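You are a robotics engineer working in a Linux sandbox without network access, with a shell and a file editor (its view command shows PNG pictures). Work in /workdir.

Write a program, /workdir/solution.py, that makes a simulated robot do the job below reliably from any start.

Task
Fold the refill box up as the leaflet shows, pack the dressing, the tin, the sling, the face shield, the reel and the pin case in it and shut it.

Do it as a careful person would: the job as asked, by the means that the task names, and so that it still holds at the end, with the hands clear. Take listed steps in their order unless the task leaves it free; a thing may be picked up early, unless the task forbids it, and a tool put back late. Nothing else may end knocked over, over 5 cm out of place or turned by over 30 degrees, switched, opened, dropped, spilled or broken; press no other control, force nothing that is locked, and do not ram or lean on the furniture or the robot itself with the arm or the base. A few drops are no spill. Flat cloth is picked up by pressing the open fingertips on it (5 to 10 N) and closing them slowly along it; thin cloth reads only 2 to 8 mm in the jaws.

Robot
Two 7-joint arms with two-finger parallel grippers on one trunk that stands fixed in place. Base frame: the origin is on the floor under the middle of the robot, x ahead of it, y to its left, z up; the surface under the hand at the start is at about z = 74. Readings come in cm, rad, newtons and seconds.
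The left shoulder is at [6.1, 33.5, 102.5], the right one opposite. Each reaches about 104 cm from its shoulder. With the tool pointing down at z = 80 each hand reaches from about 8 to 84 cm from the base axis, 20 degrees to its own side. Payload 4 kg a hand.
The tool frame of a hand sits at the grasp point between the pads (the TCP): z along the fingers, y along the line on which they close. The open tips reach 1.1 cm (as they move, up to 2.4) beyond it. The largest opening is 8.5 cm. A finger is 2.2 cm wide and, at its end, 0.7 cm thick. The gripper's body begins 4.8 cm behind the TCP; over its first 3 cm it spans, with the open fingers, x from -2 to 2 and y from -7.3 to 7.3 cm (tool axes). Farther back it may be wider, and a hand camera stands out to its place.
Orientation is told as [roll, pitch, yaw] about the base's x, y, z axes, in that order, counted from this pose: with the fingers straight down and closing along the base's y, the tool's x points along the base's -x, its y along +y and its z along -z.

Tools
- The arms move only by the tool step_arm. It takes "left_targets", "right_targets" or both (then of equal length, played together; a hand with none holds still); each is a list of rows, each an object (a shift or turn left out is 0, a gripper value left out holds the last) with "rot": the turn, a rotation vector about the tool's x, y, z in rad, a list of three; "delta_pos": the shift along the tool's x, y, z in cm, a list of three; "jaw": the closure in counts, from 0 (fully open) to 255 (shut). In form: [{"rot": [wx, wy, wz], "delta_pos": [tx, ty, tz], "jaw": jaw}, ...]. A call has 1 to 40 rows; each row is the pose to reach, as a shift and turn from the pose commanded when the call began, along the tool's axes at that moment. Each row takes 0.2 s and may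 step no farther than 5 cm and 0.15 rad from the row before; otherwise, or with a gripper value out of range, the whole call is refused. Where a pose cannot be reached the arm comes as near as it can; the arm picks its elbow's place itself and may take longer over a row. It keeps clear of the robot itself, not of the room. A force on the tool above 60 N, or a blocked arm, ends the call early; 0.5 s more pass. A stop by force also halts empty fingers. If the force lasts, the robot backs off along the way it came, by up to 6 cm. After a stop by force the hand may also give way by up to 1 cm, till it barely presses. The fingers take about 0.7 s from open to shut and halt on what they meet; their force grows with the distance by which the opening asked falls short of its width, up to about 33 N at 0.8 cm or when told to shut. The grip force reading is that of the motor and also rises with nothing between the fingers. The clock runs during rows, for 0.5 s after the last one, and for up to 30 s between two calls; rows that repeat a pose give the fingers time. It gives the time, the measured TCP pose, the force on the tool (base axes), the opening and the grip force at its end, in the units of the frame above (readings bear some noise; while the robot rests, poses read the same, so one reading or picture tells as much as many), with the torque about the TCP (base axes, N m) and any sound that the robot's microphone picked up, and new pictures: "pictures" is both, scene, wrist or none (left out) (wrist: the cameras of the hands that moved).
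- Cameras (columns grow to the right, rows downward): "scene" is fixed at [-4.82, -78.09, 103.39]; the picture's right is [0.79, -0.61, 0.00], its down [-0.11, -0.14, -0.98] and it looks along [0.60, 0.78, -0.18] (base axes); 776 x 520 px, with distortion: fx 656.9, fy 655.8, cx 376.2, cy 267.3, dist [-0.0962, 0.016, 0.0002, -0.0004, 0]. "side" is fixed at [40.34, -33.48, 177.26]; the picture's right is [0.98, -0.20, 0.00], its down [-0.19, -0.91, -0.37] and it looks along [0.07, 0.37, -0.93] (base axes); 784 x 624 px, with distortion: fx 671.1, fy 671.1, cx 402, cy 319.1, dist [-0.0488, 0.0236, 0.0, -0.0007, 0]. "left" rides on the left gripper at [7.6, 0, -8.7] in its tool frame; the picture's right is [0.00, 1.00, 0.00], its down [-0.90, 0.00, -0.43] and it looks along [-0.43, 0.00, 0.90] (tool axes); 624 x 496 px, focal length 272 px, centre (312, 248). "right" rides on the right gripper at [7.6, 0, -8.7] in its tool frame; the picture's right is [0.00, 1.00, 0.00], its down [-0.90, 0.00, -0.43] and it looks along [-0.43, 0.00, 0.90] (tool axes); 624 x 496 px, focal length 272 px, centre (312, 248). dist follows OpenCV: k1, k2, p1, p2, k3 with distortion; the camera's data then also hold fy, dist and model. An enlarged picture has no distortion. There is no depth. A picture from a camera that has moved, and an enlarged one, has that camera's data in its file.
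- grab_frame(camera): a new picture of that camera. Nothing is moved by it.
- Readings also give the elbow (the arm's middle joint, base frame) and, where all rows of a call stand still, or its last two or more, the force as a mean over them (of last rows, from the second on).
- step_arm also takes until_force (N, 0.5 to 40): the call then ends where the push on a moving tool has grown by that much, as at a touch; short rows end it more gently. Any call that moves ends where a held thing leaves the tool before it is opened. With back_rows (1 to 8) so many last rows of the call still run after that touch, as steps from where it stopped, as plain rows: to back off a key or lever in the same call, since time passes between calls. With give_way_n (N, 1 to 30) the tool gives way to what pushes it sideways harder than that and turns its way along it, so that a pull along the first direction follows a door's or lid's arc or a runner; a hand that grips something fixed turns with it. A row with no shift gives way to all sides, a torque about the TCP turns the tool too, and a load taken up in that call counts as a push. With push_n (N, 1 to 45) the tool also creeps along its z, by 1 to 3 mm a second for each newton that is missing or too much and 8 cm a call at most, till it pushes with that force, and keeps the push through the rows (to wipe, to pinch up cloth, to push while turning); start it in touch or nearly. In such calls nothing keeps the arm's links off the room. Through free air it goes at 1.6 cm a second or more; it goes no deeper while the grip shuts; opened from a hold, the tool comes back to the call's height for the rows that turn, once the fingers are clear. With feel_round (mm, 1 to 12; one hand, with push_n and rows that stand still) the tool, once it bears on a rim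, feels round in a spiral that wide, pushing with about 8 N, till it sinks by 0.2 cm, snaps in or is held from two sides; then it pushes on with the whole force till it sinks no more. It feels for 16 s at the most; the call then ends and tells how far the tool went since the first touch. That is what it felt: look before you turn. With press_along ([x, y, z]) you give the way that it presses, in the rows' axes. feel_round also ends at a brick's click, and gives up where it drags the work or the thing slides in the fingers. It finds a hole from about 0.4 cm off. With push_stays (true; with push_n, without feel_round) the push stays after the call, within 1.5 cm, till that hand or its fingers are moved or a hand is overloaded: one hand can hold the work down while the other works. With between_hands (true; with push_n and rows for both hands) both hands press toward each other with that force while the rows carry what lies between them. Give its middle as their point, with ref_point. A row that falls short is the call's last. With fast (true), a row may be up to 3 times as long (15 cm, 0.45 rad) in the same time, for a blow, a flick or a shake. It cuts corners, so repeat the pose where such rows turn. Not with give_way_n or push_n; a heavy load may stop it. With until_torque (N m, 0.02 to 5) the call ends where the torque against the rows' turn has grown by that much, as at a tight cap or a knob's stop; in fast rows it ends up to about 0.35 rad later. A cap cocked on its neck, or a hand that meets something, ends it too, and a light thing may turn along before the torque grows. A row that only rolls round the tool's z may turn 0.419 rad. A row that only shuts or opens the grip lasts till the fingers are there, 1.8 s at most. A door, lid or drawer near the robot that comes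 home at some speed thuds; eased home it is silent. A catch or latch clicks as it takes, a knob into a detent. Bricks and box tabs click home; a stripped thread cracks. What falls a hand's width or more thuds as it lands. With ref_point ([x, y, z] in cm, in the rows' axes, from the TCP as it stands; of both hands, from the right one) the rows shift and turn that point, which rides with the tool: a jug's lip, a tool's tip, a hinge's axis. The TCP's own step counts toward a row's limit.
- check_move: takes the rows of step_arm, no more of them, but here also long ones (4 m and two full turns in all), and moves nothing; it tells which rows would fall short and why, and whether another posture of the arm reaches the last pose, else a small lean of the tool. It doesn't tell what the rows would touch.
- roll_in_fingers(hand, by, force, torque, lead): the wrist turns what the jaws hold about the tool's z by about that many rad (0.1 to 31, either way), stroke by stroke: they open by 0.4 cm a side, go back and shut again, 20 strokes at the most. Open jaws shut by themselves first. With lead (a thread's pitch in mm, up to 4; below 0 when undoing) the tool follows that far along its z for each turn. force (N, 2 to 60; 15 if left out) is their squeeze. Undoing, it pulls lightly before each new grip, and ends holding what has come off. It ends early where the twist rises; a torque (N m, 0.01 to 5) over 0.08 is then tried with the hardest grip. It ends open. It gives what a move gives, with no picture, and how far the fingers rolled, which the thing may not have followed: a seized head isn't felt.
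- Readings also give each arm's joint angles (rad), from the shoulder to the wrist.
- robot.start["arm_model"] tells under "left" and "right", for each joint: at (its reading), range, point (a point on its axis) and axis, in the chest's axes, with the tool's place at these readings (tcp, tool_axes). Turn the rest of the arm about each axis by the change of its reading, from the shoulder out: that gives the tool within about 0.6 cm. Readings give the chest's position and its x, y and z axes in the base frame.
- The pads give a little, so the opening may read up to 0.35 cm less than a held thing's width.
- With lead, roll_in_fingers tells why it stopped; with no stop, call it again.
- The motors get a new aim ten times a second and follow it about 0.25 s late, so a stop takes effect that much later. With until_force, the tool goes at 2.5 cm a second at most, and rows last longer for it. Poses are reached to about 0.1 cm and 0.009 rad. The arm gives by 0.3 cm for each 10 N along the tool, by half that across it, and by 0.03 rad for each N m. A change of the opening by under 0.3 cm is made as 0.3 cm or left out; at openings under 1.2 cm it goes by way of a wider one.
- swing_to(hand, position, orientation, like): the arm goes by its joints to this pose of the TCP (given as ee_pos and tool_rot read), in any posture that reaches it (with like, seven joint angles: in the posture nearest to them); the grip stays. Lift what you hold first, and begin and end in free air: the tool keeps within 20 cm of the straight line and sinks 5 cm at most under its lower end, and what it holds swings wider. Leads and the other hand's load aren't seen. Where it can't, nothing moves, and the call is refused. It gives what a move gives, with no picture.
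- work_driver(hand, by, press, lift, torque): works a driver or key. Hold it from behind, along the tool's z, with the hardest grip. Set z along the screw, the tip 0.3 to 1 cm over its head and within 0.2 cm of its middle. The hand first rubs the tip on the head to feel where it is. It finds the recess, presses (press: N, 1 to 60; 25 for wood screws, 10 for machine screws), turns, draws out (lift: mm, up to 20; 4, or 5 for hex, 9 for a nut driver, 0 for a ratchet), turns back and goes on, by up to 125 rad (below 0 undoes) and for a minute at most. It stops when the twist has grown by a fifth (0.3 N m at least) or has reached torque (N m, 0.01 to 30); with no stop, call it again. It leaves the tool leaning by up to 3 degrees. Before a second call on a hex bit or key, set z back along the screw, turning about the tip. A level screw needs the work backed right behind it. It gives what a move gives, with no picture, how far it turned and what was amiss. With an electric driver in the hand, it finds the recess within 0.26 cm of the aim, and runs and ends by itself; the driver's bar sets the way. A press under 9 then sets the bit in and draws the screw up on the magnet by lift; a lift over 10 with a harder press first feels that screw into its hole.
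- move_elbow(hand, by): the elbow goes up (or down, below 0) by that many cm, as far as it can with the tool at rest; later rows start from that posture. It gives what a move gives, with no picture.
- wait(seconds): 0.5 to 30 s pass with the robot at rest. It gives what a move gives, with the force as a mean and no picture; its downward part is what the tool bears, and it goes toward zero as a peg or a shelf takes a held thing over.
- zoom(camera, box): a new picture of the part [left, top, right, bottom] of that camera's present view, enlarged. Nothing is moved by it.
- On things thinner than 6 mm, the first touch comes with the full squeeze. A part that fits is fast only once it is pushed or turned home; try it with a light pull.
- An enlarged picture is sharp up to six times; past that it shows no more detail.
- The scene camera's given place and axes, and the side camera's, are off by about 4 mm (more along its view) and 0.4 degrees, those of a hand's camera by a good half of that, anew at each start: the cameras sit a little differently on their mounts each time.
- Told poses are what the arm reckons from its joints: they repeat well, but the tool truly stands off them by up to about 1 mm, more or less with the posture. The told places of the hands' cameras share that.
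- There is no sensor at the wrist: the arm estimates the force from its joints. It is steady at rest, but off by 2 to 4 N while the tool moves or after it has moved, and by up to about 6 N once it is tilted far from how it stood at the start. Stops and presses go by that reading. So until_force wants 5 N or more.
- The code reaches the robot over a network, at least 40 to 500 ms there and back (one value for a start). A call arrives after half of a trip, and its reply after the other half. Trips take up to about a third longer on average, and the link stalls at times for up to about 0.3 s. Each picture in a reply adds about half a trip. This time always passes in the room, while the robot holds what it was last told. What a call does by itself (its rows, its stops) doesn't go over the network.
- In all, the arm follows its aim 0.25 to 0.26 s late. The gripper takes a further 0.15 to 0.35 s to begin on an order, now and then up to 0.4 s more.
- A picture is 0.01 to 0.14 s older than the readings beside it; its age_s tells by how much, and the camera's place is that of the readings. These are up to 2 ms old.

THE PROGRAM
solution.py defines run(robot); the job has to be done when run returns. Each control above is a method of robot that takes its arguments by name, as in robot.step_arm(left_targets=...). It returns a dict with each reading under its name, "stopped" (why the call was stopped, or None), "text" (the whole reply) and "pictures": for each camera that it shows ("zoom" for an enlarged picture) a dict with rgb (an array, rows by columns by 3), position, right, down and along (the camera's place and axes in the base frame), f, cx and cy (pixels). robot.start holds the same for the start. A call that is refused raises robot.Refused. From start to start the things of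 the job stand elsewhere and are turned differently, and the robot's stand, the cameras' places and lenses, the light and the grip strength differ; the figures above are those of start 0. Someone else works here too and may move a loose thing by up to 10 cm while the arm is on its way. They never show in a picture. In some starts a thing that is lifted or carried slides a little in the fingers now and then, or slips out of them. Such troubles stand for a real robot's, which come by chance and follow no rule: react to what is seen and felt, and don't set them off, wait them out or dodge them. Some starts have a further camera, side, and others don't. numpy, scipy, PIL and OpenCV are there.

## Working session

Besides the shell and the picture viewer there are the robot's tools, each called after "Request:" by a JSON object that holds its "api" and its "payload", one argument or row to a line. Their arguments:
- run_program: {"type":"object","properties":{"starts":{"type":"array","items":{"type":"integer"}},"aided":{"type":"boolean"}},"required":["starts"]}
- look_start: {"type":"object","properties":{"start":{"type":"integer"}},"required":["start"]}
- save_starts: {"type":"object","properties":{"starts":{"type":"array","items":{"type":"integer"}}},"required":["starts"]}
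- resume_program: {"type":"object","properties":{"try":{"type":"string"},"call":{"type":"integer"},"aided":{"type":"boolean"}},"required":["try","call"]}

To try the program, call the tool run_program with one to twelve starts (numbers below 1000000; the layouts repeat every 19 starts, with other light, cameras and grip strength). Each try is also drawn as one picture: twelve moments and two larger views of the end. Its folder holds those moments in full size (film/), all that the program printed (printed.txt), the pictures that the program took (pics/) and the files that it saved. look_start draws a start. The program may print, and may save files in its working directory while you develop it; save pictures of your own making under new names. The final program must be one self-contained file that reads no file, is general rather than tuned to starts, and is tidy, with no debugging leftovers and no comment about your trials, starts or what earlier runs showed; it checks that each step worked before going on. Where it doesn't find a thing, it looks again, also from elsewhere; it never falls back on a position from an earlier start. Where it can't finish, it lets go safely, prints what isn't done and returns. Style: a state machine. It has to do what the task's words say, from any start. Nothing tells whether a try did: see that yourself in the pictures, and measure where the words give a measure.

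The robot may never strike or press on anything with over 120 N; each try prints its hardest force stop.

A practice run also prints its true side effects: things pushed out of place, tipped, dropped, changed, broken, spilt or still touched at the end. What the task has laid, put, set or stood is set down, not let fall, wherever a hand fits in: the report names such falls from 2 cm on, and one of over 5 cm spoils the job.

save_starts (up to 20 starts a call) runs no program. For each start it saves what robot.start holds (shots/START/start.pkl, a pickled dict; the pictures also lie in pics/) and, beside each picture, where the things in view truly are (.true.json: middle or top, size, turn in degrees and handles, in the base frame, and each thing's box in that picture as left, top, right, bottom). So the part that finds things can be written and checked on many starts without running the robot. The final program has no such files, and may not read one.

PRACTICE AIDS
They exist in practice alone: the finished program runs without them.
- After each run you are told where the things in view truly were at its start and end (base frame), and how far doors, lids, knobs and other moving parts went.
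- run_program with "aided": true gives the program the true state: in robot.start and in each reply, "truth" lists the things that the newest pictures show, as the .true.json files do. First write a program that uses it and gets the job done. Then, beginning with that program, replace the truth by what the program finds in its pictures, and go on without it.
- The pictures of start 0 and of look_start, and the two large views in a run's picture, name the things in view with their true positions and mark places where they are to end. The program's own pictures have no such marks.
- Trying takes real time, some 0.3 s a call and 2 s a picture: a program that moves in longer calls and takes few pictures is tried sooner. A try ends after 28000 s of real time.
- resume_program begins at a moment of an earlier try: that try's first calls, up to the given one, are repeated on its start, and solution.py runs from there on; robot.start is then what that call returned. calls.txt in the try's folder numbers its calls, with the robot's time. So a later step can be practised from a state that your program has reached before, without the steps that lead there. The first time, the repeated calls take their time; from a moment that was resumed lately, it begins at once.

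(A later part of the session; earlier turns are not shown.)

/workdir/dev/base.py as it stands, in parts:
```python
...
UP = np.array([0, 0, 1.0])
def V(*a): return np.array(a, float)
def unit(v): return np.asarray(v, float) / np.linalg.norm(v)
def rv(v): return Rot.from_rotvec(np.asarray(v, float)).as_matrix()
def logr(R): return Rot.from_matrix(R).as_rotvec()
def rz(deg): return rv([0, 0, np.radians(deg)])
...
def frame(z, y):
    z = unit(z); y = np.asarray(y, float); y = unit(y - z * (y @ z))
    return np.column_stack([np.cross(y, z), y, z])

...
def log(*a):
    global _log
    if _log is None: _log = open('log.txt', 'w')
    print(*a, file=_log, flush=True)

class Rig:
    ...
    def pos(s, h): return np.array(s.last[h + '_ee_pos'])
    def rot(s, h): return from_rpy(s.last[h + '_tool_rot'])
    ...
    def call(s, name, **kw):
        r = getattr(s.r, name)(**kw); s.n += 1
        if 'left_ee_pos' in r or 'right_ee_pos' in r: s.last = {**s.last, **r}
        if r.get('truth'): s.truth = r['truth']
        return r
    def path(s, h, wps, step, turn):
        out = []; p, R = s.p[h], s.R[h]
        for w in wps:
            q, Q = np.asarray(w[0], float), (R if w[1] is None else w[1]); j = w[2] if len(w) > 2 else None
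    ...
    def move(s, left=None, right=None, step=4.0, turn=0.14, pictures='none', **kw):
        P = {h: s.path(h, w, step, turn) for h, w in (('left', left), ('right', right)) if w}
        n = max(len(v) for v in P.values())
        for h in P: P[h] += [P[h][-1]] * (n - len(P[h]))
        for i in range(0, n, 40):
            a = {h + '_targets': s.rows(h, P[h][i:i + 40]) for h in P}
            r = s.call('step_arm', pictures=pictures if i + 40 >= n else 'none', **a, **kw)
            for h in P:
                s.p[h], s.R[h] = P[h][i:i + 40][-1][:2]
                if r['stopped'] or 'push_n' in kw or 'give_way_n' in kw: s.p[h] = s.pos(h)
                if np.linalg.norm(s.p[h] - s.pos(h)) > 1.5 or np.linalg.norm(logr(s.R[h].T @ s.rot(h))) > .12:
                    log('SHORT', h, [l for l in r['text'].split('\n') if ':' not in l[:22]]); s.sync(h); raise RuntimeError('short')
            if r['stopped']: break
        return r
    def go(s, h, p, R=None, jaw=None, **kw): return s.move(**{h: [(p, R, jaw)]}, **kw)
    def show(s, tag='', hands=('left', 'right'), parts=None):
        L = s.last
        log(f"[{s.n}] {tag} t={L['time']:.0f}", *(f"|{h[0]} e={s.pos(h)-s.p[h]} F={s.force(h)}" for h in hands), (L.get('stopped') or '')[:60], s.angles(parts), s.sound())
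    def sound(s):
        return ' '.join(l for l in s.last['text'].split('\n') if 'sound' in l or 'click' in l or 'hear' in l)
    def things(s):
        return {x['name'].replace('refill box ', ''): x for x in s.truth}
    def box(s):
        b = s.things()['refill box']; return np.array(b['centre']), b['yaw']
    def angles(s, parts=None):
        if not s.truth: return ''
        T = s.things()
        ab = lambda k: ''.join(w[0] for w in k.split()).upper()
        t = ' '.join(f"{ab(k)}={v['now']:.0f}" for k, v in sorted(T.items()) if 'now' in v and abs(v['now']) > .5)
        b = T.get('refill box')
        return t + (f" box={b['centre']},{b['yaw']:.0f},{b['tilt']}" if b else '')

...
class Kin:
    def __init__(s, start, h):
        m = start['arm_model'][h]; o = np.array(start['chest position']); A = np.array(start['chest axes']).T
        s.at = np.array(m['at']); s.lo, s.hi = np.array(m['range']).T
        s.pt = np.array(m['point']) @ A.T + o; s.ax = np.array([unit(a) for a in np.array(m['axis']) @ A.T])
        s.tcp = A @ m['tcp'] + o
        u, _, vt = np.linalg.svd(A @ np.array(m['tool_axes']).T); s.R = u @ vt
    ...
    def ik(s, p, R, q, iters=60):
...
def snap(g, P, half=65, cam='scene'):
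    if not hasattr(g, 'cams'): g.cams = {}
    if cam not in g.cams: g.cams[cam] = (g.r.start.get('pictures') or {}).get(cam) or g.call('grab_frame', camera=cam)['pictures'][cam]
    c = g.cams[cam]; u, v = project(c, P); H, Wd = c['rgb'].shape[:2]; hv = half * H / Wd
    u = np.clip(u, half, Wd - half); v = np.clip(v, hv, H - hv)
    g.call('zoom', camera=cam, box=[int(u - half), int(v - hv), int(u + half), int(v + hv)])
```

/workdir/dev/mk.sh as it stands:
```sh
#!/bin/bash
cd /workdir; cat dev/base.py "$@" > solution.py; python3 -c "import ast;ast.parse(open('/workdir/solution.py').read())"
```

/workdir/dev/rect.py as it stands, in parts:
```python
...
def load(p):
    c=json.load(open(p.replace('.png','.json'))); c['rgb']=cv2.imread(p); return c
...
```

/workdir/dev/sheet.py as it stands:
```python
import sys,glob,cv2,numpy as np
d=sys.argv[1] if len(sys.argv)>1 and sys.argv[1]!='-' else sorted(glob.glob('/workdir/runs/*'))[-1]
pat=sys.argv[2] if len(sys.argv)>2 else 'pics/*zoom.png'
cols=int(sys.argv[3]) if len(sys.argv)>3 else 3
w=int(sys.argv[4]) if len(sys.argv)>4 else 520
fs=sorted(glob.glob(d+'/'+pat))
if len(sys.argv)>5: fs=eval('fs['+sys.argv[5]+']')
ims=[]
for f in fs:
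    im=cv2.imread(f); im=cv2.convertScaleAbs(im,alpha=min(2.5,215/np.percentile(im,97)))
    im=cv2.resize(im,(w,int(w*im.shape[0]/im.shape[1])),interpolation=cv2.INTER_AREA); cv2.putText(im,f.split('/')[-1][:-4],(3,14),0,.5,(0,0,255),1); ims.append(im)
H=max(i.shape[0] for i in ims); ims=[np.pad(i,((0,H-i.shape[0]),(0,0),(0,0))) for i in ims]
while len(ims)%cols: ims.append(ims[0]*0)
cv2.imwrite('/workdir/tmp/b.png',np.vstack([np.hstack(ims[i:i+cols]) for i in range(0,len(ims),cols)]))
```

Request:
{"api": "resume_program", "payload": {
  "try": "runs/009_start0",
  "call": 19,
  "aided": true
}}

```text
start 0: the program ran to its end; ended at 61 s after 16 calls; force stops 0; side effects: rf back is still touched; rf right back ear is still touched; picture: runs/011_start0/film.png
truly, at the start (base frame, cm): refill box middle [48.3, 12.1, 74.1], turned -80.0 degrees; dressing middle [43.2, -13.2, 75.3], turned 68.0 degrees; refill box inside top [48.4, 12.1, 74.3], turned -80.0 degrees; tin middle [39.4, -21.8, 75.3], turned 61.0 degrees; sling middle [51.1, -16.7, 75.4], turned 71.0 degrees; face shield middle [58.9, -20.1, 75.3], turned 63.0 degrees; reel middle [47.3, -25.3, 75.2], turned 64.0 degrees; pin case middle [55.1, -28.7, 75.2], turned 67.0 degrees; refill box back wall middle [58.2, 13.8, 74.1], turned to -0.0 degrees (shut 90.0, open 0.0); refill box right side middle [50.6, -0.9, 74.1], turned to 0.0 degrees (shut 90.0, open 0.0); refill box right back ear middle [60.5, 0.9, 74.1], turned to 0.0 degrees (shut 90.0, open 0.0); refill box front wall middle [38.3, 10.3, 74.1], turned to -0.0 degrees (shut 90.0, open 0.0); refill box lid middle [67.7, 15.5, 74.1], turned to 0.0 degrees (shut 90.0, open 0.0); refill box left side middle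 [46.0, 25.0, 74.1], turned to 0.0 degrees (shut 90.0, open 0.0); refill box left back ear middle [55.9, 26.7, 74.1], turned to 0.0 degrees (shut 90.0, open 0.0); refill box wall top middle [35.5, 9.8, 74.1], turned to -0.0 degrees (shut 90.0, open 0.0)
truly, at the end (base frame, cm): refill box middle [48.3, 12.0, 74.2], turned -80.0 degrees; dressing middle [43.2, -13.2, 75.3], turned 68.0 degrees; refill box inside top [48.4, 12.0, 74.3], turned -80.0 degrees; tin middle [39.4, -21.8, 75.3], turned 61.0 degrees; sling middle [51.1, -16.7, 75.4], turned 71.0 degrees; face shield middle [58.9, -20.1, 75.3], turned 63.0 degrees; reel middle [47.3, -25.3, 75.2], turned 64.0 degrees; pin case middle [55.1, -28.7, 75.2], turned 67.0 degrees; refill box right back ear middle [60.5, 0.9, 74.1], turned to -0.0 degrees (shut 90.0, open 0.0); refill box right front ear middle [41.1, -2.6, 75.9], turned to 37.0 degrees (shut 90.0, open 0.0); refill box right side middle [50.6, -0.9, 74.1], turned to -0.0 degrees (shut 90.0, open 0.0); refill box back wall middle [58.2, 13.8, 74.1], turned to -0.0 degrees (shut 90.0, open 0.0); refill box right lid wing middle [70.1, 3.7, 74.2], turned to 0.0 degrees (shut 90.0, open 0.0); refill box lid middle [67.7, 15.5, 74.2], turned to 0.0 degrees (shut 90.0, open 0.0); refill box front wall middle [38.3, 10.2, 74.2], turned to 0.0 degrees (shut 90.0, open 0.0); refill box wall top middle [35.6, 9.7, 74.2], turned to 0.0 degrees (shut 90.0, open 0.0)
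truly, parts that move: refill box back wall turns from 90 (shut) to 0 (open) degrees: -0 at the start, -0 to -0 on the way, -0 at the end; refill box right side turns from 90 (shut) to 0 (open) degrees: 0 at the start, 0 to 0 on the way, -0 at the end; refill box right back ear turns from 90 (shut) to 0 (open) degrees: 0 at the start, 0 to 0 on the way, -0 at the end; refill box front wall turns from 90 (shut) to 0 (open) degrees: -0 at the start, -0 to -0 on the way, 0 at the end; refill box lid turns from 90 (shut) to 0 (open) degrees: 0 at the start, 0 to 0 on the way, 0 at the end; refill box left side turns from 90 (shut) to 0 (open) degrees: 0 at the start, 0 to 0 on the way, 0 at the end; refill box left back ear turns from 90 (shut) to 0 (open) degrees: 0 at the start, 0 to 0 on the way, 0 at the end; refill box wall top turns from 90 (shut) to 0 (open) degrees: -0 at the start, -0 to -0 on the way, 0 at the end
```

```bash
cd /workdir; d=$(ls -d runs/* | tail -1); cat $d/log.txt
```

```text
[1] under t=24  RFE=44 box=[48.3, 12.0, 74.2],-80,0 
[3] hold 1 t=27  RFE=90 box=[48.3, 12.0, 74.2],-80,0 
[4]    back t=29  RFE=49 box=[48.3, 12.0, 74.2],-80,0 
[6] hold 15 t=46  RFE=90 box=[48.3, 12.0, 74.2],-80,0 
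[7]    back t=47  RFE=52 box=[48.3, 12.0, 74.2],-80,0 
[8] 175 t=49  RFE=172 box=[48.3, 12.0, 74.1],-80,0 
[9]    back t=50  RFE=88 box=[48.3, 12.0, 74.2],-80,0 
[10] other side t=52  RFE=88 box=[48.3, 12.0, 74.2],-80,0 
[11] to 60 t=54  RFE=58 box=[48.3, 12.0, 74.2],-80,0 
[12]    back t=56  RFE=68 box=[48.3, 12.0, 74.2],-80,0 
[13] to 30 t=57  RFE=32 box=[48.3, 12.0, 74.2],-80,0 
[14]    back t=58  RFE=64 box=[48.3, 12.0, 74.2],-80,0 
[15] to 5 t=60  RFE=7 box=[48.3, 12.0, 74.2],-80,0 
[16]    back t=61  RFE=37 box=[48.3, 12.0, 74.2],-80,0 
```

```bash
cd /workdir; cat > dev/prim.py <<'E'

TABLE = 74.0
def tipz(jaw): return 1.1 + 1.29 * (1 - (1 - jaw / 255) ** 2)
def twist_path(Ra, Rb, way, n):
    """orientations from Ra to Rb: least tilt change plus a twist about the tool axis, the short or the long way"""
    ax = np.cross(Ra[:, 2], Rb[:, 2]); s = np.linalg.norm(ax)
    sw = ax / s * np.arctan2(s, Ra[:, 2] @ Rb[:, 2]) if s > 1e-9 else np.zeros(3)
    tw = logr((rv(sw) @ Ra).T @ Rb)[2]
    if way: tw -= 2 * np.pi * np.sign(tw)
    return [rv(sw * t) @ Ra @ rv([0, 0, tw * t]) for t in np.linspace(0, 1, n + 1)[1:]], tw
class Rig2(Rig):
    def __init__(s, robot):
        super().__init__(robot)
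        m = robot.start if 'arm_model' in robot.start else MODEL
        s.kin = {h: Kin(m, h) for h in ('left', 'right')}
        s.reframe()
    def reframe(s):
        c, yaw = s.box(); s.c = V(c[0], c[1], TABLE); s.B = rz(yaw)
        T = s.things()
    def W(s, x, y, z): return s.c + s.B @ V(x, y, z)
    def q(s, h): return np.array(s.last[h + '_joint angles'])
    def route(s, h, p, R, high):
        a, Ra = s.p[h], s.R[h]; z = max(TABLE + high, min(a[2], p[2]))
        a1, p1 = V(a[0], a[1], max(z, a[2])), V(p[0], p[1], max(z, p[2]))
        for way in (0, 1):
            Rs, tw = twist_path(Ra, R, way, 8)
            wps = [(a1, Ra)] + [(a1 + (p1 - a1) * (i + 1) / 8, Q) for i, Q in enumerate(Rs)] + [(p, R)]
            q = s.q(h); ok = True
            for w in wps:
                q, ok = s.kin[h].ik(w[0], w[1], q)
                if not ok: break
            if ok and abs(q[6]) < 2.9: return wps, q, abs(tw)
        return None
    def transit(s, h, poses, jaw=None, high=12, **kw):
        rs = [r for r in (s.route(h, p, R, high) for p, R in poses) if r]
        if not rs: raise RuntimeError('no route')
        wps, q, _ = min(rs, key=lambda r: r[2])
        wps[1] = wps[1] + (jaw,)
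        s.move(**{h: wps}, step=4.9, turn=.149, **kw)
        if np.abs(q - s.q(h)).max() > .3: log('   q plan', q, 'is', s.q(h))
        return wps[-1][1]
    def ori(s, z, y): return s.B @ frame(z, y)
    def hold(s, h, x, y, lean, ydir, force=30, z=0.3, jaw=0):
        R = s.ori([-lean[0], -lean[1], -1], ydir); R = frame(R[:, 2] - s.B @ unit(ydir) * (R[:, 2] @ s.B @ unit(ydir)), s.B @ unit(ydir))
        p = s.W(x, y, z) - R[:, 2] * tipz(jaw)
        s.transit(h, [(p + UP * 1.3, R)], jaw)
        s.go(h, p - UP, until_force=6)
        s.move(**{h: [(s.p[h], None)] * 4}, push_n=force, push_stays=True); s.show('hold ' + h, [h])
    def lift(s, h, hinge, d, L, face, upto=90, pre=0.6, over=None, r2=4.0, tilt=0.0):
        """hinge (x,y), d outward unit (x,y); face: tool axis that faces the flap"""
        d = V(d[0], d[1], 0); H = V(hinge[0], hinge[1], 0)
        z = -UP * np.cos(tilt) - d * np.sin(tilt)
        R = s.ori(z, {'y+': -d, 'y-': d, 'x+': np.cross(z, -d), 'x-': np.cross(z, d)}[face])
        off = {'y+': V(0, .75, 2.39), 'y-': V(0, -.75, 2.39), 'x+': V(1.1, 0, 2.39), 'x-': V(-1.1, 0, 2.39)}[face]
        T = lambda P: (s.W(*P) - R @ off, R)
        s.transit(h, [T(H + d * (L + 1) + UP * .9)], 255)
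        s.go(h, *T(H + d * (L + 1) - UP), until_force=5)
        z0 = (s.pos(h) + R @ off)[2] - TABLE
        s.go(h, *T(H + d * (L - 1.5) + UP * (z0 + .03)), until_force=5)
        e = (s.B.T @ (s.pos(h) + R @ off - s.c) - H) @ d; s.show('edge z0=%.2f e=%.2f (%.2f)' % (z0, e, L), [h])
        H2 = H + d * (e - L)
        P = lambda r, a: T(H2 + d * r * np.cos(np.radians(a)) + UP * (z0 + r * np.sin(np.radians(a))))
        s.move(**{h: [P(L - pre, 0)] * 2 + [P(L - pre + .2 * a / 60, a) for a in range(5, 61, 5)]}); s.show('  60', [h])
        s.move(**{h: [P(L - pre + .2, a) for a in range(65, upto + 1, 5)]}); s.show('  %d' % upto, [h])
        if over:
            Q = lambda r, a: T(H + d * (r * np.cos(np.radians(a)) + .15 * np.sin(np.radians(a))) + UP * (.15 + r * np.sin(np.radians(a)) - .15 * np.cos(np.radians(a))))
            s.move(**{h: [Q(L - .6, upto + 5), Q(r2, upto + 15)] + [Q(r2, a) for a in np.linspace(upto + 15, over, 7)[1:]] + [Q(r2, over)] * 5}); s.show('  over', [h])
            s.move(**{h: [Q(r2, a) for a in np.linspace(over, 75, 6)[1:]] + [Q(r2 + 3, 70)]}); s.show('  back', [])
        else:
            s.move(**{h: [P(L - pre, upto - 20), P(L, upto - 40), P(L + 2, upto - 45)]}); s.show('  back', [])
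E
python3 - <<'E'
import pickle
s=pickle.load(open('/workdir/shots/0/start.pkl','rb'))
open('/workdir/dev/model.py','w').write("MODEL = "+repr({k:s[k] for k in ('arm_model','chest position','chest axes')})+"\n")
E
cat > dev/e6.py <<'E'
def run(robot):
    g = Rig2(robot)
    g.hold('left', -3, 0, (-.45, 0), (0, 1, 0))
    g.lift('right', (12.8, -7.33), (0, -1), 5.78, 'y-', over=172)
    g.lift('right', (12.8, 7.33), (0, 1), 5.78, 'x-', over=172)
    g.go('left', g.p['left'] + V(0, 8, 12))
    g.reframe()
    g.hold('right', 3, 0, (.45, 0), (0, -1, 0))
    g.lift('left', (-12.8, -7.33), (0, -1), 5.78, 'x+', over=172)
    g.lift('left', (-12.8, 7.33), (0, 1), 5.78, 'y+', over=172)
    g.lift('left', (-10.66, 0), (-1, 0), 5.0, 'x+', upto=90)
    snap(g, g.W(0, 0, 2), 100)
E
dev/mk.sh dev/model.py dev/prim.py dev/e6.py
```

```text
(no output)
```

Request:
{"api": "run_program", "payload": {
  "starts": [0],
  "aided": true
}}

```text
start 0: the program ran to its end; ended at 106 s after 43 calls; force stops 1, the hardest at 60 N; side effects: rf is still touched; picture: runs/012_start0/film.png
truly, at the start (base frame, cm): refill box middle [48.3, 12.1, 74.1], turned -80.0 degrees; dressing middle [43.2, -13.2, 75.3], turned 68.0 degrees; refill box inside top [48.4, 12.1, 74.3], turned -80.0 degrees; tin middle [39.4, -21.8, 75.3], turned 61.0 degrees; sling middle [51.1, -16.7, 75.4], turned 71.0 degrees; face shield middle [58.9, -20.1, 75.3], turned 63.0 degrees; reel middle [47.3, -25.3, 75.2], turned 64.0 degrees; pin case middle [55.1, -28.7, 75.2], turned 67.0 degrees; refill box back wall middle [58.2, 13.8, 74.1], turned to -0.0 degrees (shut 90.0, open 0.0); refill box right side middle [50.6, -0.9, 74.1], turned to 0.0 degrees (shut 90.0, open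 0.0); refill box right back ear middle [60.5, 0.9, 74.1], turned to 0.0 degrees (shut 90.0, open 0.0); refill box front wall middle [38.3, 10.3, 74.1], turned to -0.0 degrees (shut 90.0, open 0.0); refill box lid middle [67.7, 15.5, 74.1], turned to 0.0 degrees (shut 90.0, open 0.0); refill box left side middle [46.0, 25.0, 74.1], turned to 0.0 degrees (shut 90.0, open 0.0); refill box left back ear middle [55.9, 26.7, 74.1], turned to 0.0 degrees (shut 90.0, open 0.0); refill box wall top middle [35.5, 9.8, 74.1], turned to -0.0 degrees (shut 90.0, open 0.0)
truly, at the end (base frame, cm): refill box middle [50.4, 10.4, 74.2], turned -80.0 degrees; dressing middle [43.2, -13.2, 75.3], turned 68.0 degrees; refill box inside top [50.6, 10.5, 74.3], turned -80.0 degrees; tin middle [39.4, -21.8, 75.3], turned 61.0 degrees; sling middle [51.1, -16.7, 75.4], turned 71.0 degrees; face shield middle [58.9, -20.1, 75.3], turned 63.0 degrees; reel middle [47.3, -25.3, 75.2], turned 64.0 degrees; pin case middle [55.1, -28.7, 75.2], turned 67.0 degrees; refill box left side middle [48.1, 23.3, 74.2], turned to 1.4 degrees (shut 90.0, open 0.0); refill box front wall middle [40.4, 8.7, 74.2], turned to 0.0 degrees (shut 90.0, open 0.0); refill box back wall middle [60.4, 12.2, 74.1], turned to -0.0 degrees (shut 90.0, open 0.0); refill box left front ear middle [38.0, 21.5, 74.2], turned to 0.0 degrees (shut 90.0, open 0.0); refill box wall top middle [37.7, 8.2, 74.2], turned to 0.0 degrees (shut 90.0, open 0.0); refill box right side middle [52.7, -2.5, 74.2], turned to 0.1 degrees (shut 90.0, open 0.0); refill box left back ear middle [58.0, 25.1, 74.2], turned to 0.0 degrees (shut 90.0, open 0.0); refill box inner wall middle [35.0, 7.7, 74.2], turned to -0.0 degrees (shut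 90.0, open 0.0)
truly, parts that move: refill box back wall turns from 90 (shut) to 0 (open) degrees: -0 at the start, -0 to -0 on the way, -0 at the end; refill box right side turns from 90 (shut) to 0 (open) degrees: 0 at the start, 0 to 0.1 on the way, 0.1 at the end; refill box right back ear turns from 90 (shut) to 0 (open) degrees: 0 at the start, 0 to 0 on the way, 0 at the end; refill box front wall turns from 90 (shut) to 0 (open) degrees: -0 at the start, -0 to -0 on the way, 0 at the end; refill box lid turns from 90 (shut) to 0 (open) degrees: 0 at the start, 0 to 0 on the way, -0 at the end; refill box left side turns from 90 (shut) to 0 (open) degrees: 0 at the start, 0 to 1.4 on the way, 1.4 at the end; refill box left back ear turns from 90 (shut) to 0 (open) degrees: 0 at the start, 0 to 0 on the way, 0 at the end; refill box wall top turns from 90 (shut) to 0 (open) degrees: -0 at the start, -0 to -0 on the way, 0 at the end
```

```bash
cd /workdir; d=$(ls -d runs/* | tail -1); cat $d/log.txt | sed 's/stopped in row.*changed//'
```

```text
[4] hold left t=13 |l e=[0. 0. 0.] F=[-6.6  8.7 29.7]   box=[48.4, 11.9, 74.1],-80,0 
[7] edge z0=0.01 e=5.58 (5.78) t=20 |r e=[0. 0. 0.] F=[ 1.6 -1.3  0. ]   box=[48.6, 11.8, 74.1],-79,0 
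[8]   60 t=24 |r e=[ 0.02 -0.01  0.07] F=[-1.  -1.4  0.8]   box=[48.6, 11.8, 74.1],-79,0 
[9]   90 t=25 |r e=[ 0.06 -0.05 -0.05] F=[ 0.2 -0.4 -0.3]   box=[48.6, 11.8, 74.1],-79,0 
[10]   over t=29 |r e=[-0.03  0.01  0.02] F=[ 0.2 -1.9  0.1]   box=[48.6, 11.8, 74.1],-79,0 
[11]   back t=31   box=[48.6, 11.8, 74.1],-79,0 
[14] edge z0=0.32 e=4.40 (5.78) t=39 |r e=[ 0.13 -0.02  0.01] F=[2.  0.2 1. ]   box=[48.6, 11.8, 74.1],-79,0 
[15]   60 t=42 |r e=[ 0.04 -0.02  0.02] F=[-0.7 -1.1 -0.8]   box=[48.6, 11.8, 74.1],-79,0 
[16]   90 t=44 |r e=[0.05 0.02 0.02] F=[ 0.9 -1.2 -0.6]   box=[48.6, 11.8, 74.1],-79,0 
[17]   over t=47 |r e=[ 0.1  -0.01 -0.07] F=[ 0.  -0.4 -0.9]   box=[48.6, 11.8, 74.1],-79,0 
[18]   back t=49   box=[48.6, 11.8, 74.1],-79,0 
[22] hold right t=58 |r e=[0. 0. 0.] F=[ -2.7 -12.7  25.6]   box=[48.7, 12.4, 74.1],-79,0 
[25] edge z0=-0.01 e=4.28 (5.78) t=66 |l e=[-0.    0.02  0.01] F=[-2.6  0.7  0.3]   box=[49.6, 12.5, 74.1],-82,0 
[26]   60 t=70 |l e=[ 0.03 -0.02 -0.03] F=[-0.1  1.5  0.1]   box=[50.1, 12.4, 74.1],-83,0 
[27]   90 t=71 |l e=[ 0.01 -0.03  0.01] F=[-0.8  0.3 -0.3]   box=[50.1, 12.4, 74.2],-83,0 
[28]   over t=74 |l e=[-0.02 -0.02  0.  ] F=[-1.3 -0.3  0.8]   box=[50.1, 12.4, 74.1],-83,0 
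[29]   back t=76   box=[50.1, 12.4, 74.2],-83,0 
[32] edge z0=0.33 e=4.19 (5.78) t=84 |l e=[-0.08 -0.06 -0.03] F=[-0.4 -0.1 -0.6]   box=[50.1, 12.4, 74.1],-82,0 
[33]   60 t=87 |l e=[-0.04 -0.12  0.04] F=[-0.2  1.3 -0.1]   box=[50.1, 12.4, 74.2],-82,0 
[34]   90 t=89 |l e=[ 0.01 -0.09 -0.02] F=[-0.5  0.   0.7]   box=[50.1, 12.4, 74.2],-82,0 
[35]   over t=92 |l e=[-0.06 -0.   -0.01] F=[-1.   0.5  0.5]   box=[50.1, 12.4, 74.2],-82,0 
[36]   back t=94   box=[50.1, 12.4, 74.1],-82,0 
[39] edge z0=0.03 e=3.54 (5.00) t=100 |l e=[-0.02  0.04 -0.02] F=[-0.8  3.   0.1]   box=[50.4, 10.9, 74.2],-81,0 
[40]   60 t=103 |l e=[ 0.01  0.06 -0.06] F=[ 0.1  1.9 -0.3]  LS=1 box=[50.4, 10.4, 74.2],-80,0 
[41]   90 t=105 |l e=[ 0.03  0.09 -0.09] F=[-0.8  1.9  1.2]  LS=1 box=[50.4, 10.4, 74.2],-80,0 
[42]   back t=106  LS=1 box=[50.4, 10.4, 74.2],-80,0 
```

```bash
cd /workdir; d=$(ls -d runs/* | tail -1); head -8 $d/calls.txt; ls $d/film; python3 dev/sheet.py - 'film/*.png' 3 500 0:9
```

```text
1 8.7 s step_arm
2 10.0 s step_arm
3 11.3 s step_arm
4 12.8 s step_arm
5 17.2 s step_arm
6 18.5 s step_arm
7 20.1 s step_arm
8 23.5 s step_arm
00_0s.png
01_17s.png
02_24s.png
03_36s.png
04_42s.png
05_56s.png
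06_63s.png
07_75s.png
08_81s.png
09_92s.png
10_98s.png
11_106s.png
```

View /workdir/tmp/b.png

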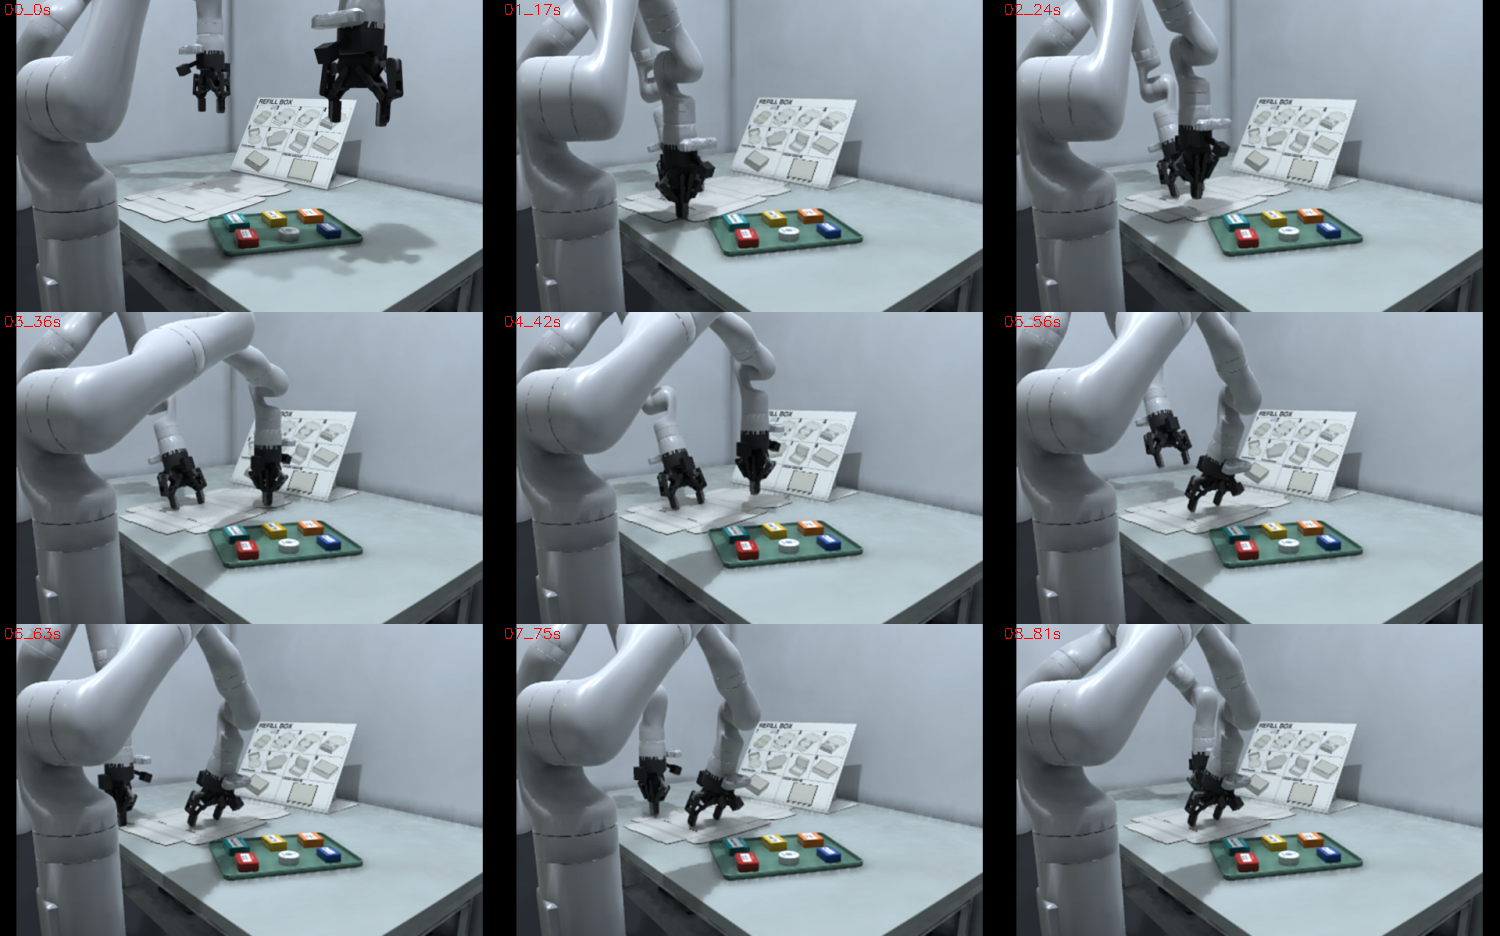

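```bash
cd /workdir; python3 - <<'E'
s=open('dev/base.py').read()
s=s.replace("""        if r.get('truth'): s.truth = r['truth']
""","""        if r.get('truth'): s.truth = r['truth']
        ex = [l for l in r['text'].split('\\n') if not l.startswith(('time', 'left_', 'right_', 'chest', 'left joints', 'right joints')) and 'times; it has' not in l and 'force on the tool changed' not in l and l.strip()]
        if ex: log('      (%d %s)' % (s.n, name), ' / '.join(ex)[:330])
""")
s=s.replace("(L.get('stopped') or '')[:60], s.angles(parts), s.sound())","s.angles(parts))")
s=s.replace("""log('SHORT', h, [l for l in r['text'].split('\\n') if ':' not in l[:22]]); ""","log('SHORT', h, s.pos(h) - s.p[h], s.q(h)); ")
open('dev/base.py','w').write(s)
s=open('dev/prim.py').read()
i=s.index("    def hold(")
s=s[:i]+'''    def hold(s, h, x, y, lean, ydir, force=30, z=0.3, jaw=0):
        poses = []
        for sg in (1, -1):
            yd = s.B @ unit(ydir) * sg; zz = s.B @ V(-lean[0], -lean[1], -1); R = frame(zz - yd * (zz @ yd), yd)
            poses.append((s.W(x, y, z) - R[:, 2] * tipz(jaw) + UP * 2, R))
        R = s.transit(h, poses, jaw); s.show('  above', [h])
        s.go(h, s.p[h] - 3 * UP, until_force=6); s.show('  touch %s' % (s.pos(h) + R[:, 2] * tipz(jaw)), [h])
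        s.move(**{h: [(s.p[h], None)] * 4}, push_n=force, push_stays=True, press_along=(R.T @ -UP).tolist()); s.show('hold %s %s' % (s.pos(h) + R[:, 2] * tipz(jaw), logr(s.rot(h) @ R.T)), [h])
    def lift(s, h, hinge, d, L, upto=90, pre=0.5, over=None, r2=4.0, tilt=.07):
        d = V(d[0], d[1], 0); H = V(hinge[0], hinge[1], 0); o = 'left' if h == 'right' else 'right'
        z = -UP * np.cos(tilt) - d * np.sin(tilt)
        tcp = s.B @ (d * 4.25 * np.cos(tilt) - UP * 4.25 * np.sin(tilt) + z * 1.1)
        R = s.transit(h, [(s.W(*(H + d * (L + .6) + UP * 1.5)) - tcp, s.ori(z, d * sg)) for sg in (1, -1)], 0)
        T = lambda P: (s.W(*P) - tcp, R)
        s.go(h, *T(H + d * (L + .6) - UP), until_force=5)
        z0 = (s.pos(h) + tcp)[2] - TABLE
        s.go(h, *T(H + d * (L - 1.2) + UP * (z0 + .02)), until_force=5)
        e = (s.B.T @ (s.pos(h) + tcp - s.c) - H) @ d; s.show('edge z0=%.2f e=%.2f (%.2f)' % (z0, e, L), [h, o])
        H2 = H + d * (e - L)
        P = lambda r, a: T(H2 + d * r * np.cos(np.radians(a)) + UP * (z0 + r * np.sin(np.radians(a))))
        s.move(**{h: [P(L - pre, 0)] * 2 + [P(L - pre + .15 * a / 60, a) for a in range(6, 61, 6)]}); s.show('  60', [h])
        s.move(**{h: [P(L - pre + .15, a) for a in range(66, upto + 1, 6)]}); s.show('  %d' % upto, [h])
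        if over:
            Q = lambda r, a: T(H + d * (r * np.cos(np.radians(a)) + .15 * np.sin(np.radians(a))) + UP * (.15 + r * np.sin(np.radians(a)) - .15 * np.cos(np.radians(a))))
            s.move(**{h: [Q(L - .6, upto + 5), Q(r2, upto + 15)] + [Q(r2, a) for a in np.linspace(upto + 15, over, 7)[1:]] + [Q(r2, over)] * 5}); s.show('  over', [h])
            s.move(**{h: [Q(r2, a) for a in np.linspace(over, 75, 6)[1:]] + [Q(r2 + 3, 70)]}); s.show('  back', [])
        else:
            s.move(**{h: [P(L - pre, upto - 20), P(L, upto - 40), P(L + 2, upto - 45)]}); s.show('  back', [])
'''
open('dev/prim.py','w').write(s)
E
cat > dev/e6.py <<'E'
def run(robot):
    g = Rig2(robot)
    g.hold('left', -3, 0, (-.3, 0), (0, 1, 0))
    g.lift('right', (12.8, -7.33), (0, -1), 5.78, over=172)
    g.lift('right', (13.6, 7.33), (0, 1), 5.78, over=172)
    g.go('left', g.p['left'] + V(0, 8, 12))
    g.reframe()
    g.hold('right', 3, 0, (.3, 0), (0, -1, 0))
    g.lift('left', (-12.8, -7.33), (0, -1), 5.78, over=172)
    g.lift('left', (-13.6, 7.33), (0, 1), 5.78, over=172)
    g.lift('left', (-10.66, 0), (-1, 0), 5.0, upto=90)
    snap(g, g.W(0, 0, 2), 100)
E
dev/mk.sh dev/model.py dev/prim.py dev/e6.py
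```

```text
(no output)
```

Request:
{"api": "run_program", "payload": {
  "starts": [0],
  "aided": true
}}

```text
start 0: the program ran to its end; ended at 94 s after 42 calls; force stops 0; side effects: rf is still touched; picture: runs/013_start0/film.png
truly, at the start (base frame, cm): refill box middle [48.3, 12.1, 74.1], turned -80.0 degrees; dressing middle [43.2, -13.2, 75.3], turned 68.0 degrees; refill box inside top [48.4, 12.1, 74.3], turned -80.0 degrees; tin middle [39.4, -21.8, 75.3], turned 61.0 degrees; sling middle [51.1, -16.7, 75.4], turned 71.0 degrees; face shield middle [58.9, -20.1, 75.3], turned 63.0 degrees; reel middle [47.3, -25.3, 75.2], turned 64.0 degrees; pin case middle [55.1, -28.7, 75.2], turned 67.0 degrees; refill box back wall middle [58.2, 13.8, 74.1], turned to -0.0 degrees (shut 90.0, open 0.0); refill box right side middle [50.6, -0.9, 74.1], turned to 0.0 degrees (shut 90.0, open 0.0); refill box right back ear middle [60.5, 0.9, 74.1], turned to 0.0 degrees (shut 90.0, open 0.0); refill box front wall middle [38.3, 10.3, 74.1], turned to -0.0 degrees (shut 90.0, open 0.0); refill box lid middle [67.7, 15.5, 74.1], turned to 0.0 degrees (shut 90.0, open 0.0); refill box left side middle [46.0, 25.0, 74.1], turned to 0.0 degrees (shut 90.0, open 0.0); refill box left back ear middle [55.9, 26.7, 74.1], turned to 0.0 degrees (shut 90.0, open 0.0); refill box wall top middle [35.5, 9.8, 74.1], turned to -0.0 degrees (shut 90.0, open 0.0)
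truly, at the end (base frame, cm): refill box middle [48.7, 12.5, 74.1], turned -80.0 degrees; dressing middle [43.2, -13.2, 75.3], turned 68.0 degrees; refill box inside top [48.9, 12.6, 74.3], turned -80.0 degrees; tin middle [39.4, -21.8, 75.3], turned 61.0 degrees; sling middle [51.1, -16.7, 75.4], turned 71.0 degrees; face shield middle [58.9, -20.1, 75.3], turned 63.0 degrees; reel middle [47.3, -25.3, 75.2], turned 64.0 degrees; pin case middle [55.1, -28.7, 75.2], turned 67.0 degrees; refill box left side middle [46.6, 24.8, 75.9], turned to 44.5 degrees (shut 90.0, open 0.0); refill box left front ear middle [39.4, 21.4, 77.9], turned to 83.4 degrees (shut 90.0, open 0.0); refill box left back ear middle [54.1, 24.1, 77.8], turned to 90.8 degrees (shut 90.0, open 0.0); refill box right side middle [51.0, -0.4, 74.2], turned to 0.0 degrees (shut 90.0, open 0.0); refill box front wall middle [38.7, 10.8, 74.2], turned to 0.0 degrees (shut 90.0, open 0.0); refill box back wall middle [58.7, 14.3, 74.1], turned to 0.0 degrees (shut 90.0, open 0.0); refill box right front ear middle [43.9, -1.6, 77.1], turned to 92.8 degrees (shut 90.0, open 0.0); refill box right back ear middle [58.2, 0.9, 76.9], turned to 89.6 degrees (shut 90.0, open 0.0)
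truly, parts that move: refill box back wall turns from 90 (shut) to 0 (open) degrees: -0 at the start, -0 to -0 on the way, 0 at the end; refill box right side turns from 90 (shut) to 0 (open) degrees: 0 at the start, 0 to 0.1 on the way, 0 at the end; refill box right back ear turns from 90 (shut) to 0 (open) degrees: 0 at the start, 0 to 166.5 on the way, 89.6 at the end; refill box front wall turns from 90 (shut) to 0 (open) degrees: -0 at the start, -0 to -0 on the way, 0 at the end; refill box lid turns from 90 (shut) to 0 (open) degrees: 0 at the start, 0 to 0 on the way, 0 at the end; refill box left side turns from 90 (shut) to 0 (open) degrees: 0 at the start, 0 to 91.7 on the way, 44.5 at the end; refill box left back ear turns from 90 (shut) to 0 (open) degrees: 0 at the start, 0 to 172 on the way, 90.8 at the end; refill box wall top turns from 90 (shut) to 0 (open) degrees: -0 at the start, -0 to -0 on the way, -0 at the end
```

```bash
cd /workdir; d=$(ls -d runs/* | tail -1); cat $d/log.txt
```

```text
[1]   above t=4 |l e=[-0.07 -0.03 -0.04] F=[-0.2  0.3  0.5]  box=[48.3, 12.1, 74.1],-80,0
[2]   touch [47.74 15.1  74.6 ] t=6 |l e=[0. 0. 0.] F=[-1.3  0.5  2. ]  box=[48.3, 12.1, 74.1],-80,0
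[3] hold [47.78 15.07 74.5 ] [ 0.01  0.   -0.  ] t=8 |l e=[0. 0. 0.] F=[-7.9  2.8 31.2]  box=[48.3, 12.1, 74.1],-80,0
[6] edge z0=-0.00 e=5.80 (5.78) t=15 |r e=[0. 0. 0.] F=[ 1.5 -0.2 -0.5] |l e=[0.22 0.01 0.01] F=[-4.2  2.9 28.6]  box=[48.5, 12.1, 74.1],-79,0
[7]   60 t=18 |r e=[-0.19  0.02  0.22] F=[-3.2 -2.2  4.4] RFE=56 box=[48.5, 12.1, 74.1],-79,0
[8]   90 t=20 |r e=[0.02 0.11 0.09] F=[ 0.2 -1.3 -1. ] RFE=88 box=[48.5, 12.1, 74.1],-79,0
[9]   over t=24 |r e=[ 0.1   0.09 -0.05] F=[-0.3 -1.   1.1] RFE=172 box=[48.5, 12.1, 74.1],-79,0
[10]   back t=26 RFE=93 box=[48.5, 12.1, 74.1],-79,0
[13] edge z0=-0.00 e=5.89 (5.78) t=32 |r e=[0. 0. 0.] F=[-0.2 -0.5  0.2] |l e=[ 0.21 -0.04  0.  ] F=[-3.9  2.4 29.1] RBE=1 box=[48.5, 12.0, 74.1],-80,0
[14]   60 t=35 |r e=[ 0.09 -0.05  0.1 ] F=[ 3.8 -1.2  2.1] RBE=62 RFE=93 box=[48.4, 12.0, 74.1],-80,0
[15]   90 t=37 |r e=[-0.02 -0.01 -0.05] F=[ 1.4 -0.4 -0.6] RBE=92 RFE=93 box=[48.4, 12.0, 74.1],-80,0
[16]   over t=40 |r e=[0.14 0.05 0.37] F=[2.1 0.3 9.6] RBE=166 RFE=93 box=[48.5, 12.0, 74.1],-80,0
[17]   back t=42 RBE=90 RFE=93 box=[48.5, 12.0, 74.1],-80,0
[19]   above t=46 |r e=[ 0.1   0.01 -0.06] F=[-0.4 -2.2 -1.6] RBE=90 RFE=93 box=[48.4, 12.3, 74.2],-80,0
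[20]   touch [49.03  9.28 74.61] t=48 |r e=[0. 0. 0.] F=[-0.3 -1.1  0.8] RBE=90 RFE=93 box=[48.4, 12.3, 74.1],-80,0
[21] hold [49.1   9.35 74.53] [-0. -0. -0.] t=49 |r e=[0. 0. 0.] F=[-6.8 -8.5 28.3] RBE=90 RFE=93 box=[48.5, 12.3, 74.1],-80,0
[24] edge z0=0.01 e=5.62 (5.78) t=55 |l e=[0. 0. 0.] F=[ 0.4  0.8 -0.7] |r e=[ 0.21  0.14 -0.01] F=[-3.8 -5.1 28.4] RBE=90 RFE=93 box=[48.8, 12.5, 74.1],-81,0
[25]   60 t=58 |l e=[-0.29 -0.11  0.11] F=[-6.7 -0.3  4.5] LFE=54 RBE=90 RFE=93 box=[48.8, 12.5, 74.1],-81,0
[26]   90 t=59 |l e=[-0.04 -0.03 -0.05] F=[-1.4  0.2 -0.2] LFE=87 RBE=90 RFE=93 box=[48.8, 12.5, 74.1],-81,0
[27]   over t=62 |l e=[-0.07 -0.06 -0.04] F=[-0.1 -0.6  2.3] LFE=170 RBE=90 RFE=93 box=[48.8, 12.5, 74.1],-81,0
[28]   back t=65 LFE=91 RBE=90 RFE=93 box=[48.8, 12.5, 74.1],-81,0
[31] edge z0=-0.04 e=6.06 (5.78) t=71 |l e=[0. 0. 0.] F=[-0.8  0.7  2. ] |r e=[ 0.16  0.23 -0.03] F=[-3.8 -4.1 29.8] RBE=90 RFE=93 box=[48.7, 12.5, 74.1],-80,0
[32]   60 t=74 |l e=[0.26 0.02 0.09] F=[3.1 1.4 2.5] LBE=58 RBE=90 RFE=93 box=[48.7, 12.5, 74.1],-80,0
[33]   90 t=76 |l e=[0.19 0.03 0.21] F=[1.4 0.6 4.4] LBE=90 LFE=91 RBE=90 RFE=93 box=[48.7, 12.5, 74.1],-80,0
[34]   over t=79 |l e=[-0.01  0.02 -0.01] F=[-1.2  0.4  1.9] LBE=172 LFE=83 RBE=90 RFE=93 box=[48.7, 12.5, 74.1],-80,0
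[35]   back t=81 LBE=91 RBE=90 RFE=93 box=[48.7, 12.5, 74.1],-80,0
[38] edge z0=-0.01 e=5.04 (5.00) t=88 |l e=[0. 0. 0.] F=[-0.9  1.2  0.4] |r e=[ 0.14  0.26 -0.03] F=[-4.1 -3.8 29.6] LBE=91 LFE=83 RBE=90 RFE=93 box=[48.7, 12.5, 74.1],-80,0
[39]   60 t=91 |l e=[-0.06  0.35  0.05] F=[-2.6  8.7  5. ] LBE=91 LFE=83 LS=57 RBE=90 RFE=93 box=[48.7, 12.5, 74.1],-80,0
[40]   90 t=93 |l e=[0.01 0.09 0.13] F=[-1.2  3.4  4.4] LBE=91 LFE=83 LS=92 RBE=90 RFE=93 box=[48.7, 12.5, 74.1],-80,0
[41]   back t=94 LBE=91 LFE=83 LS=44 RBE=90 RFE=93 box=[48.7, 12.5, 74.1],-80,0
```

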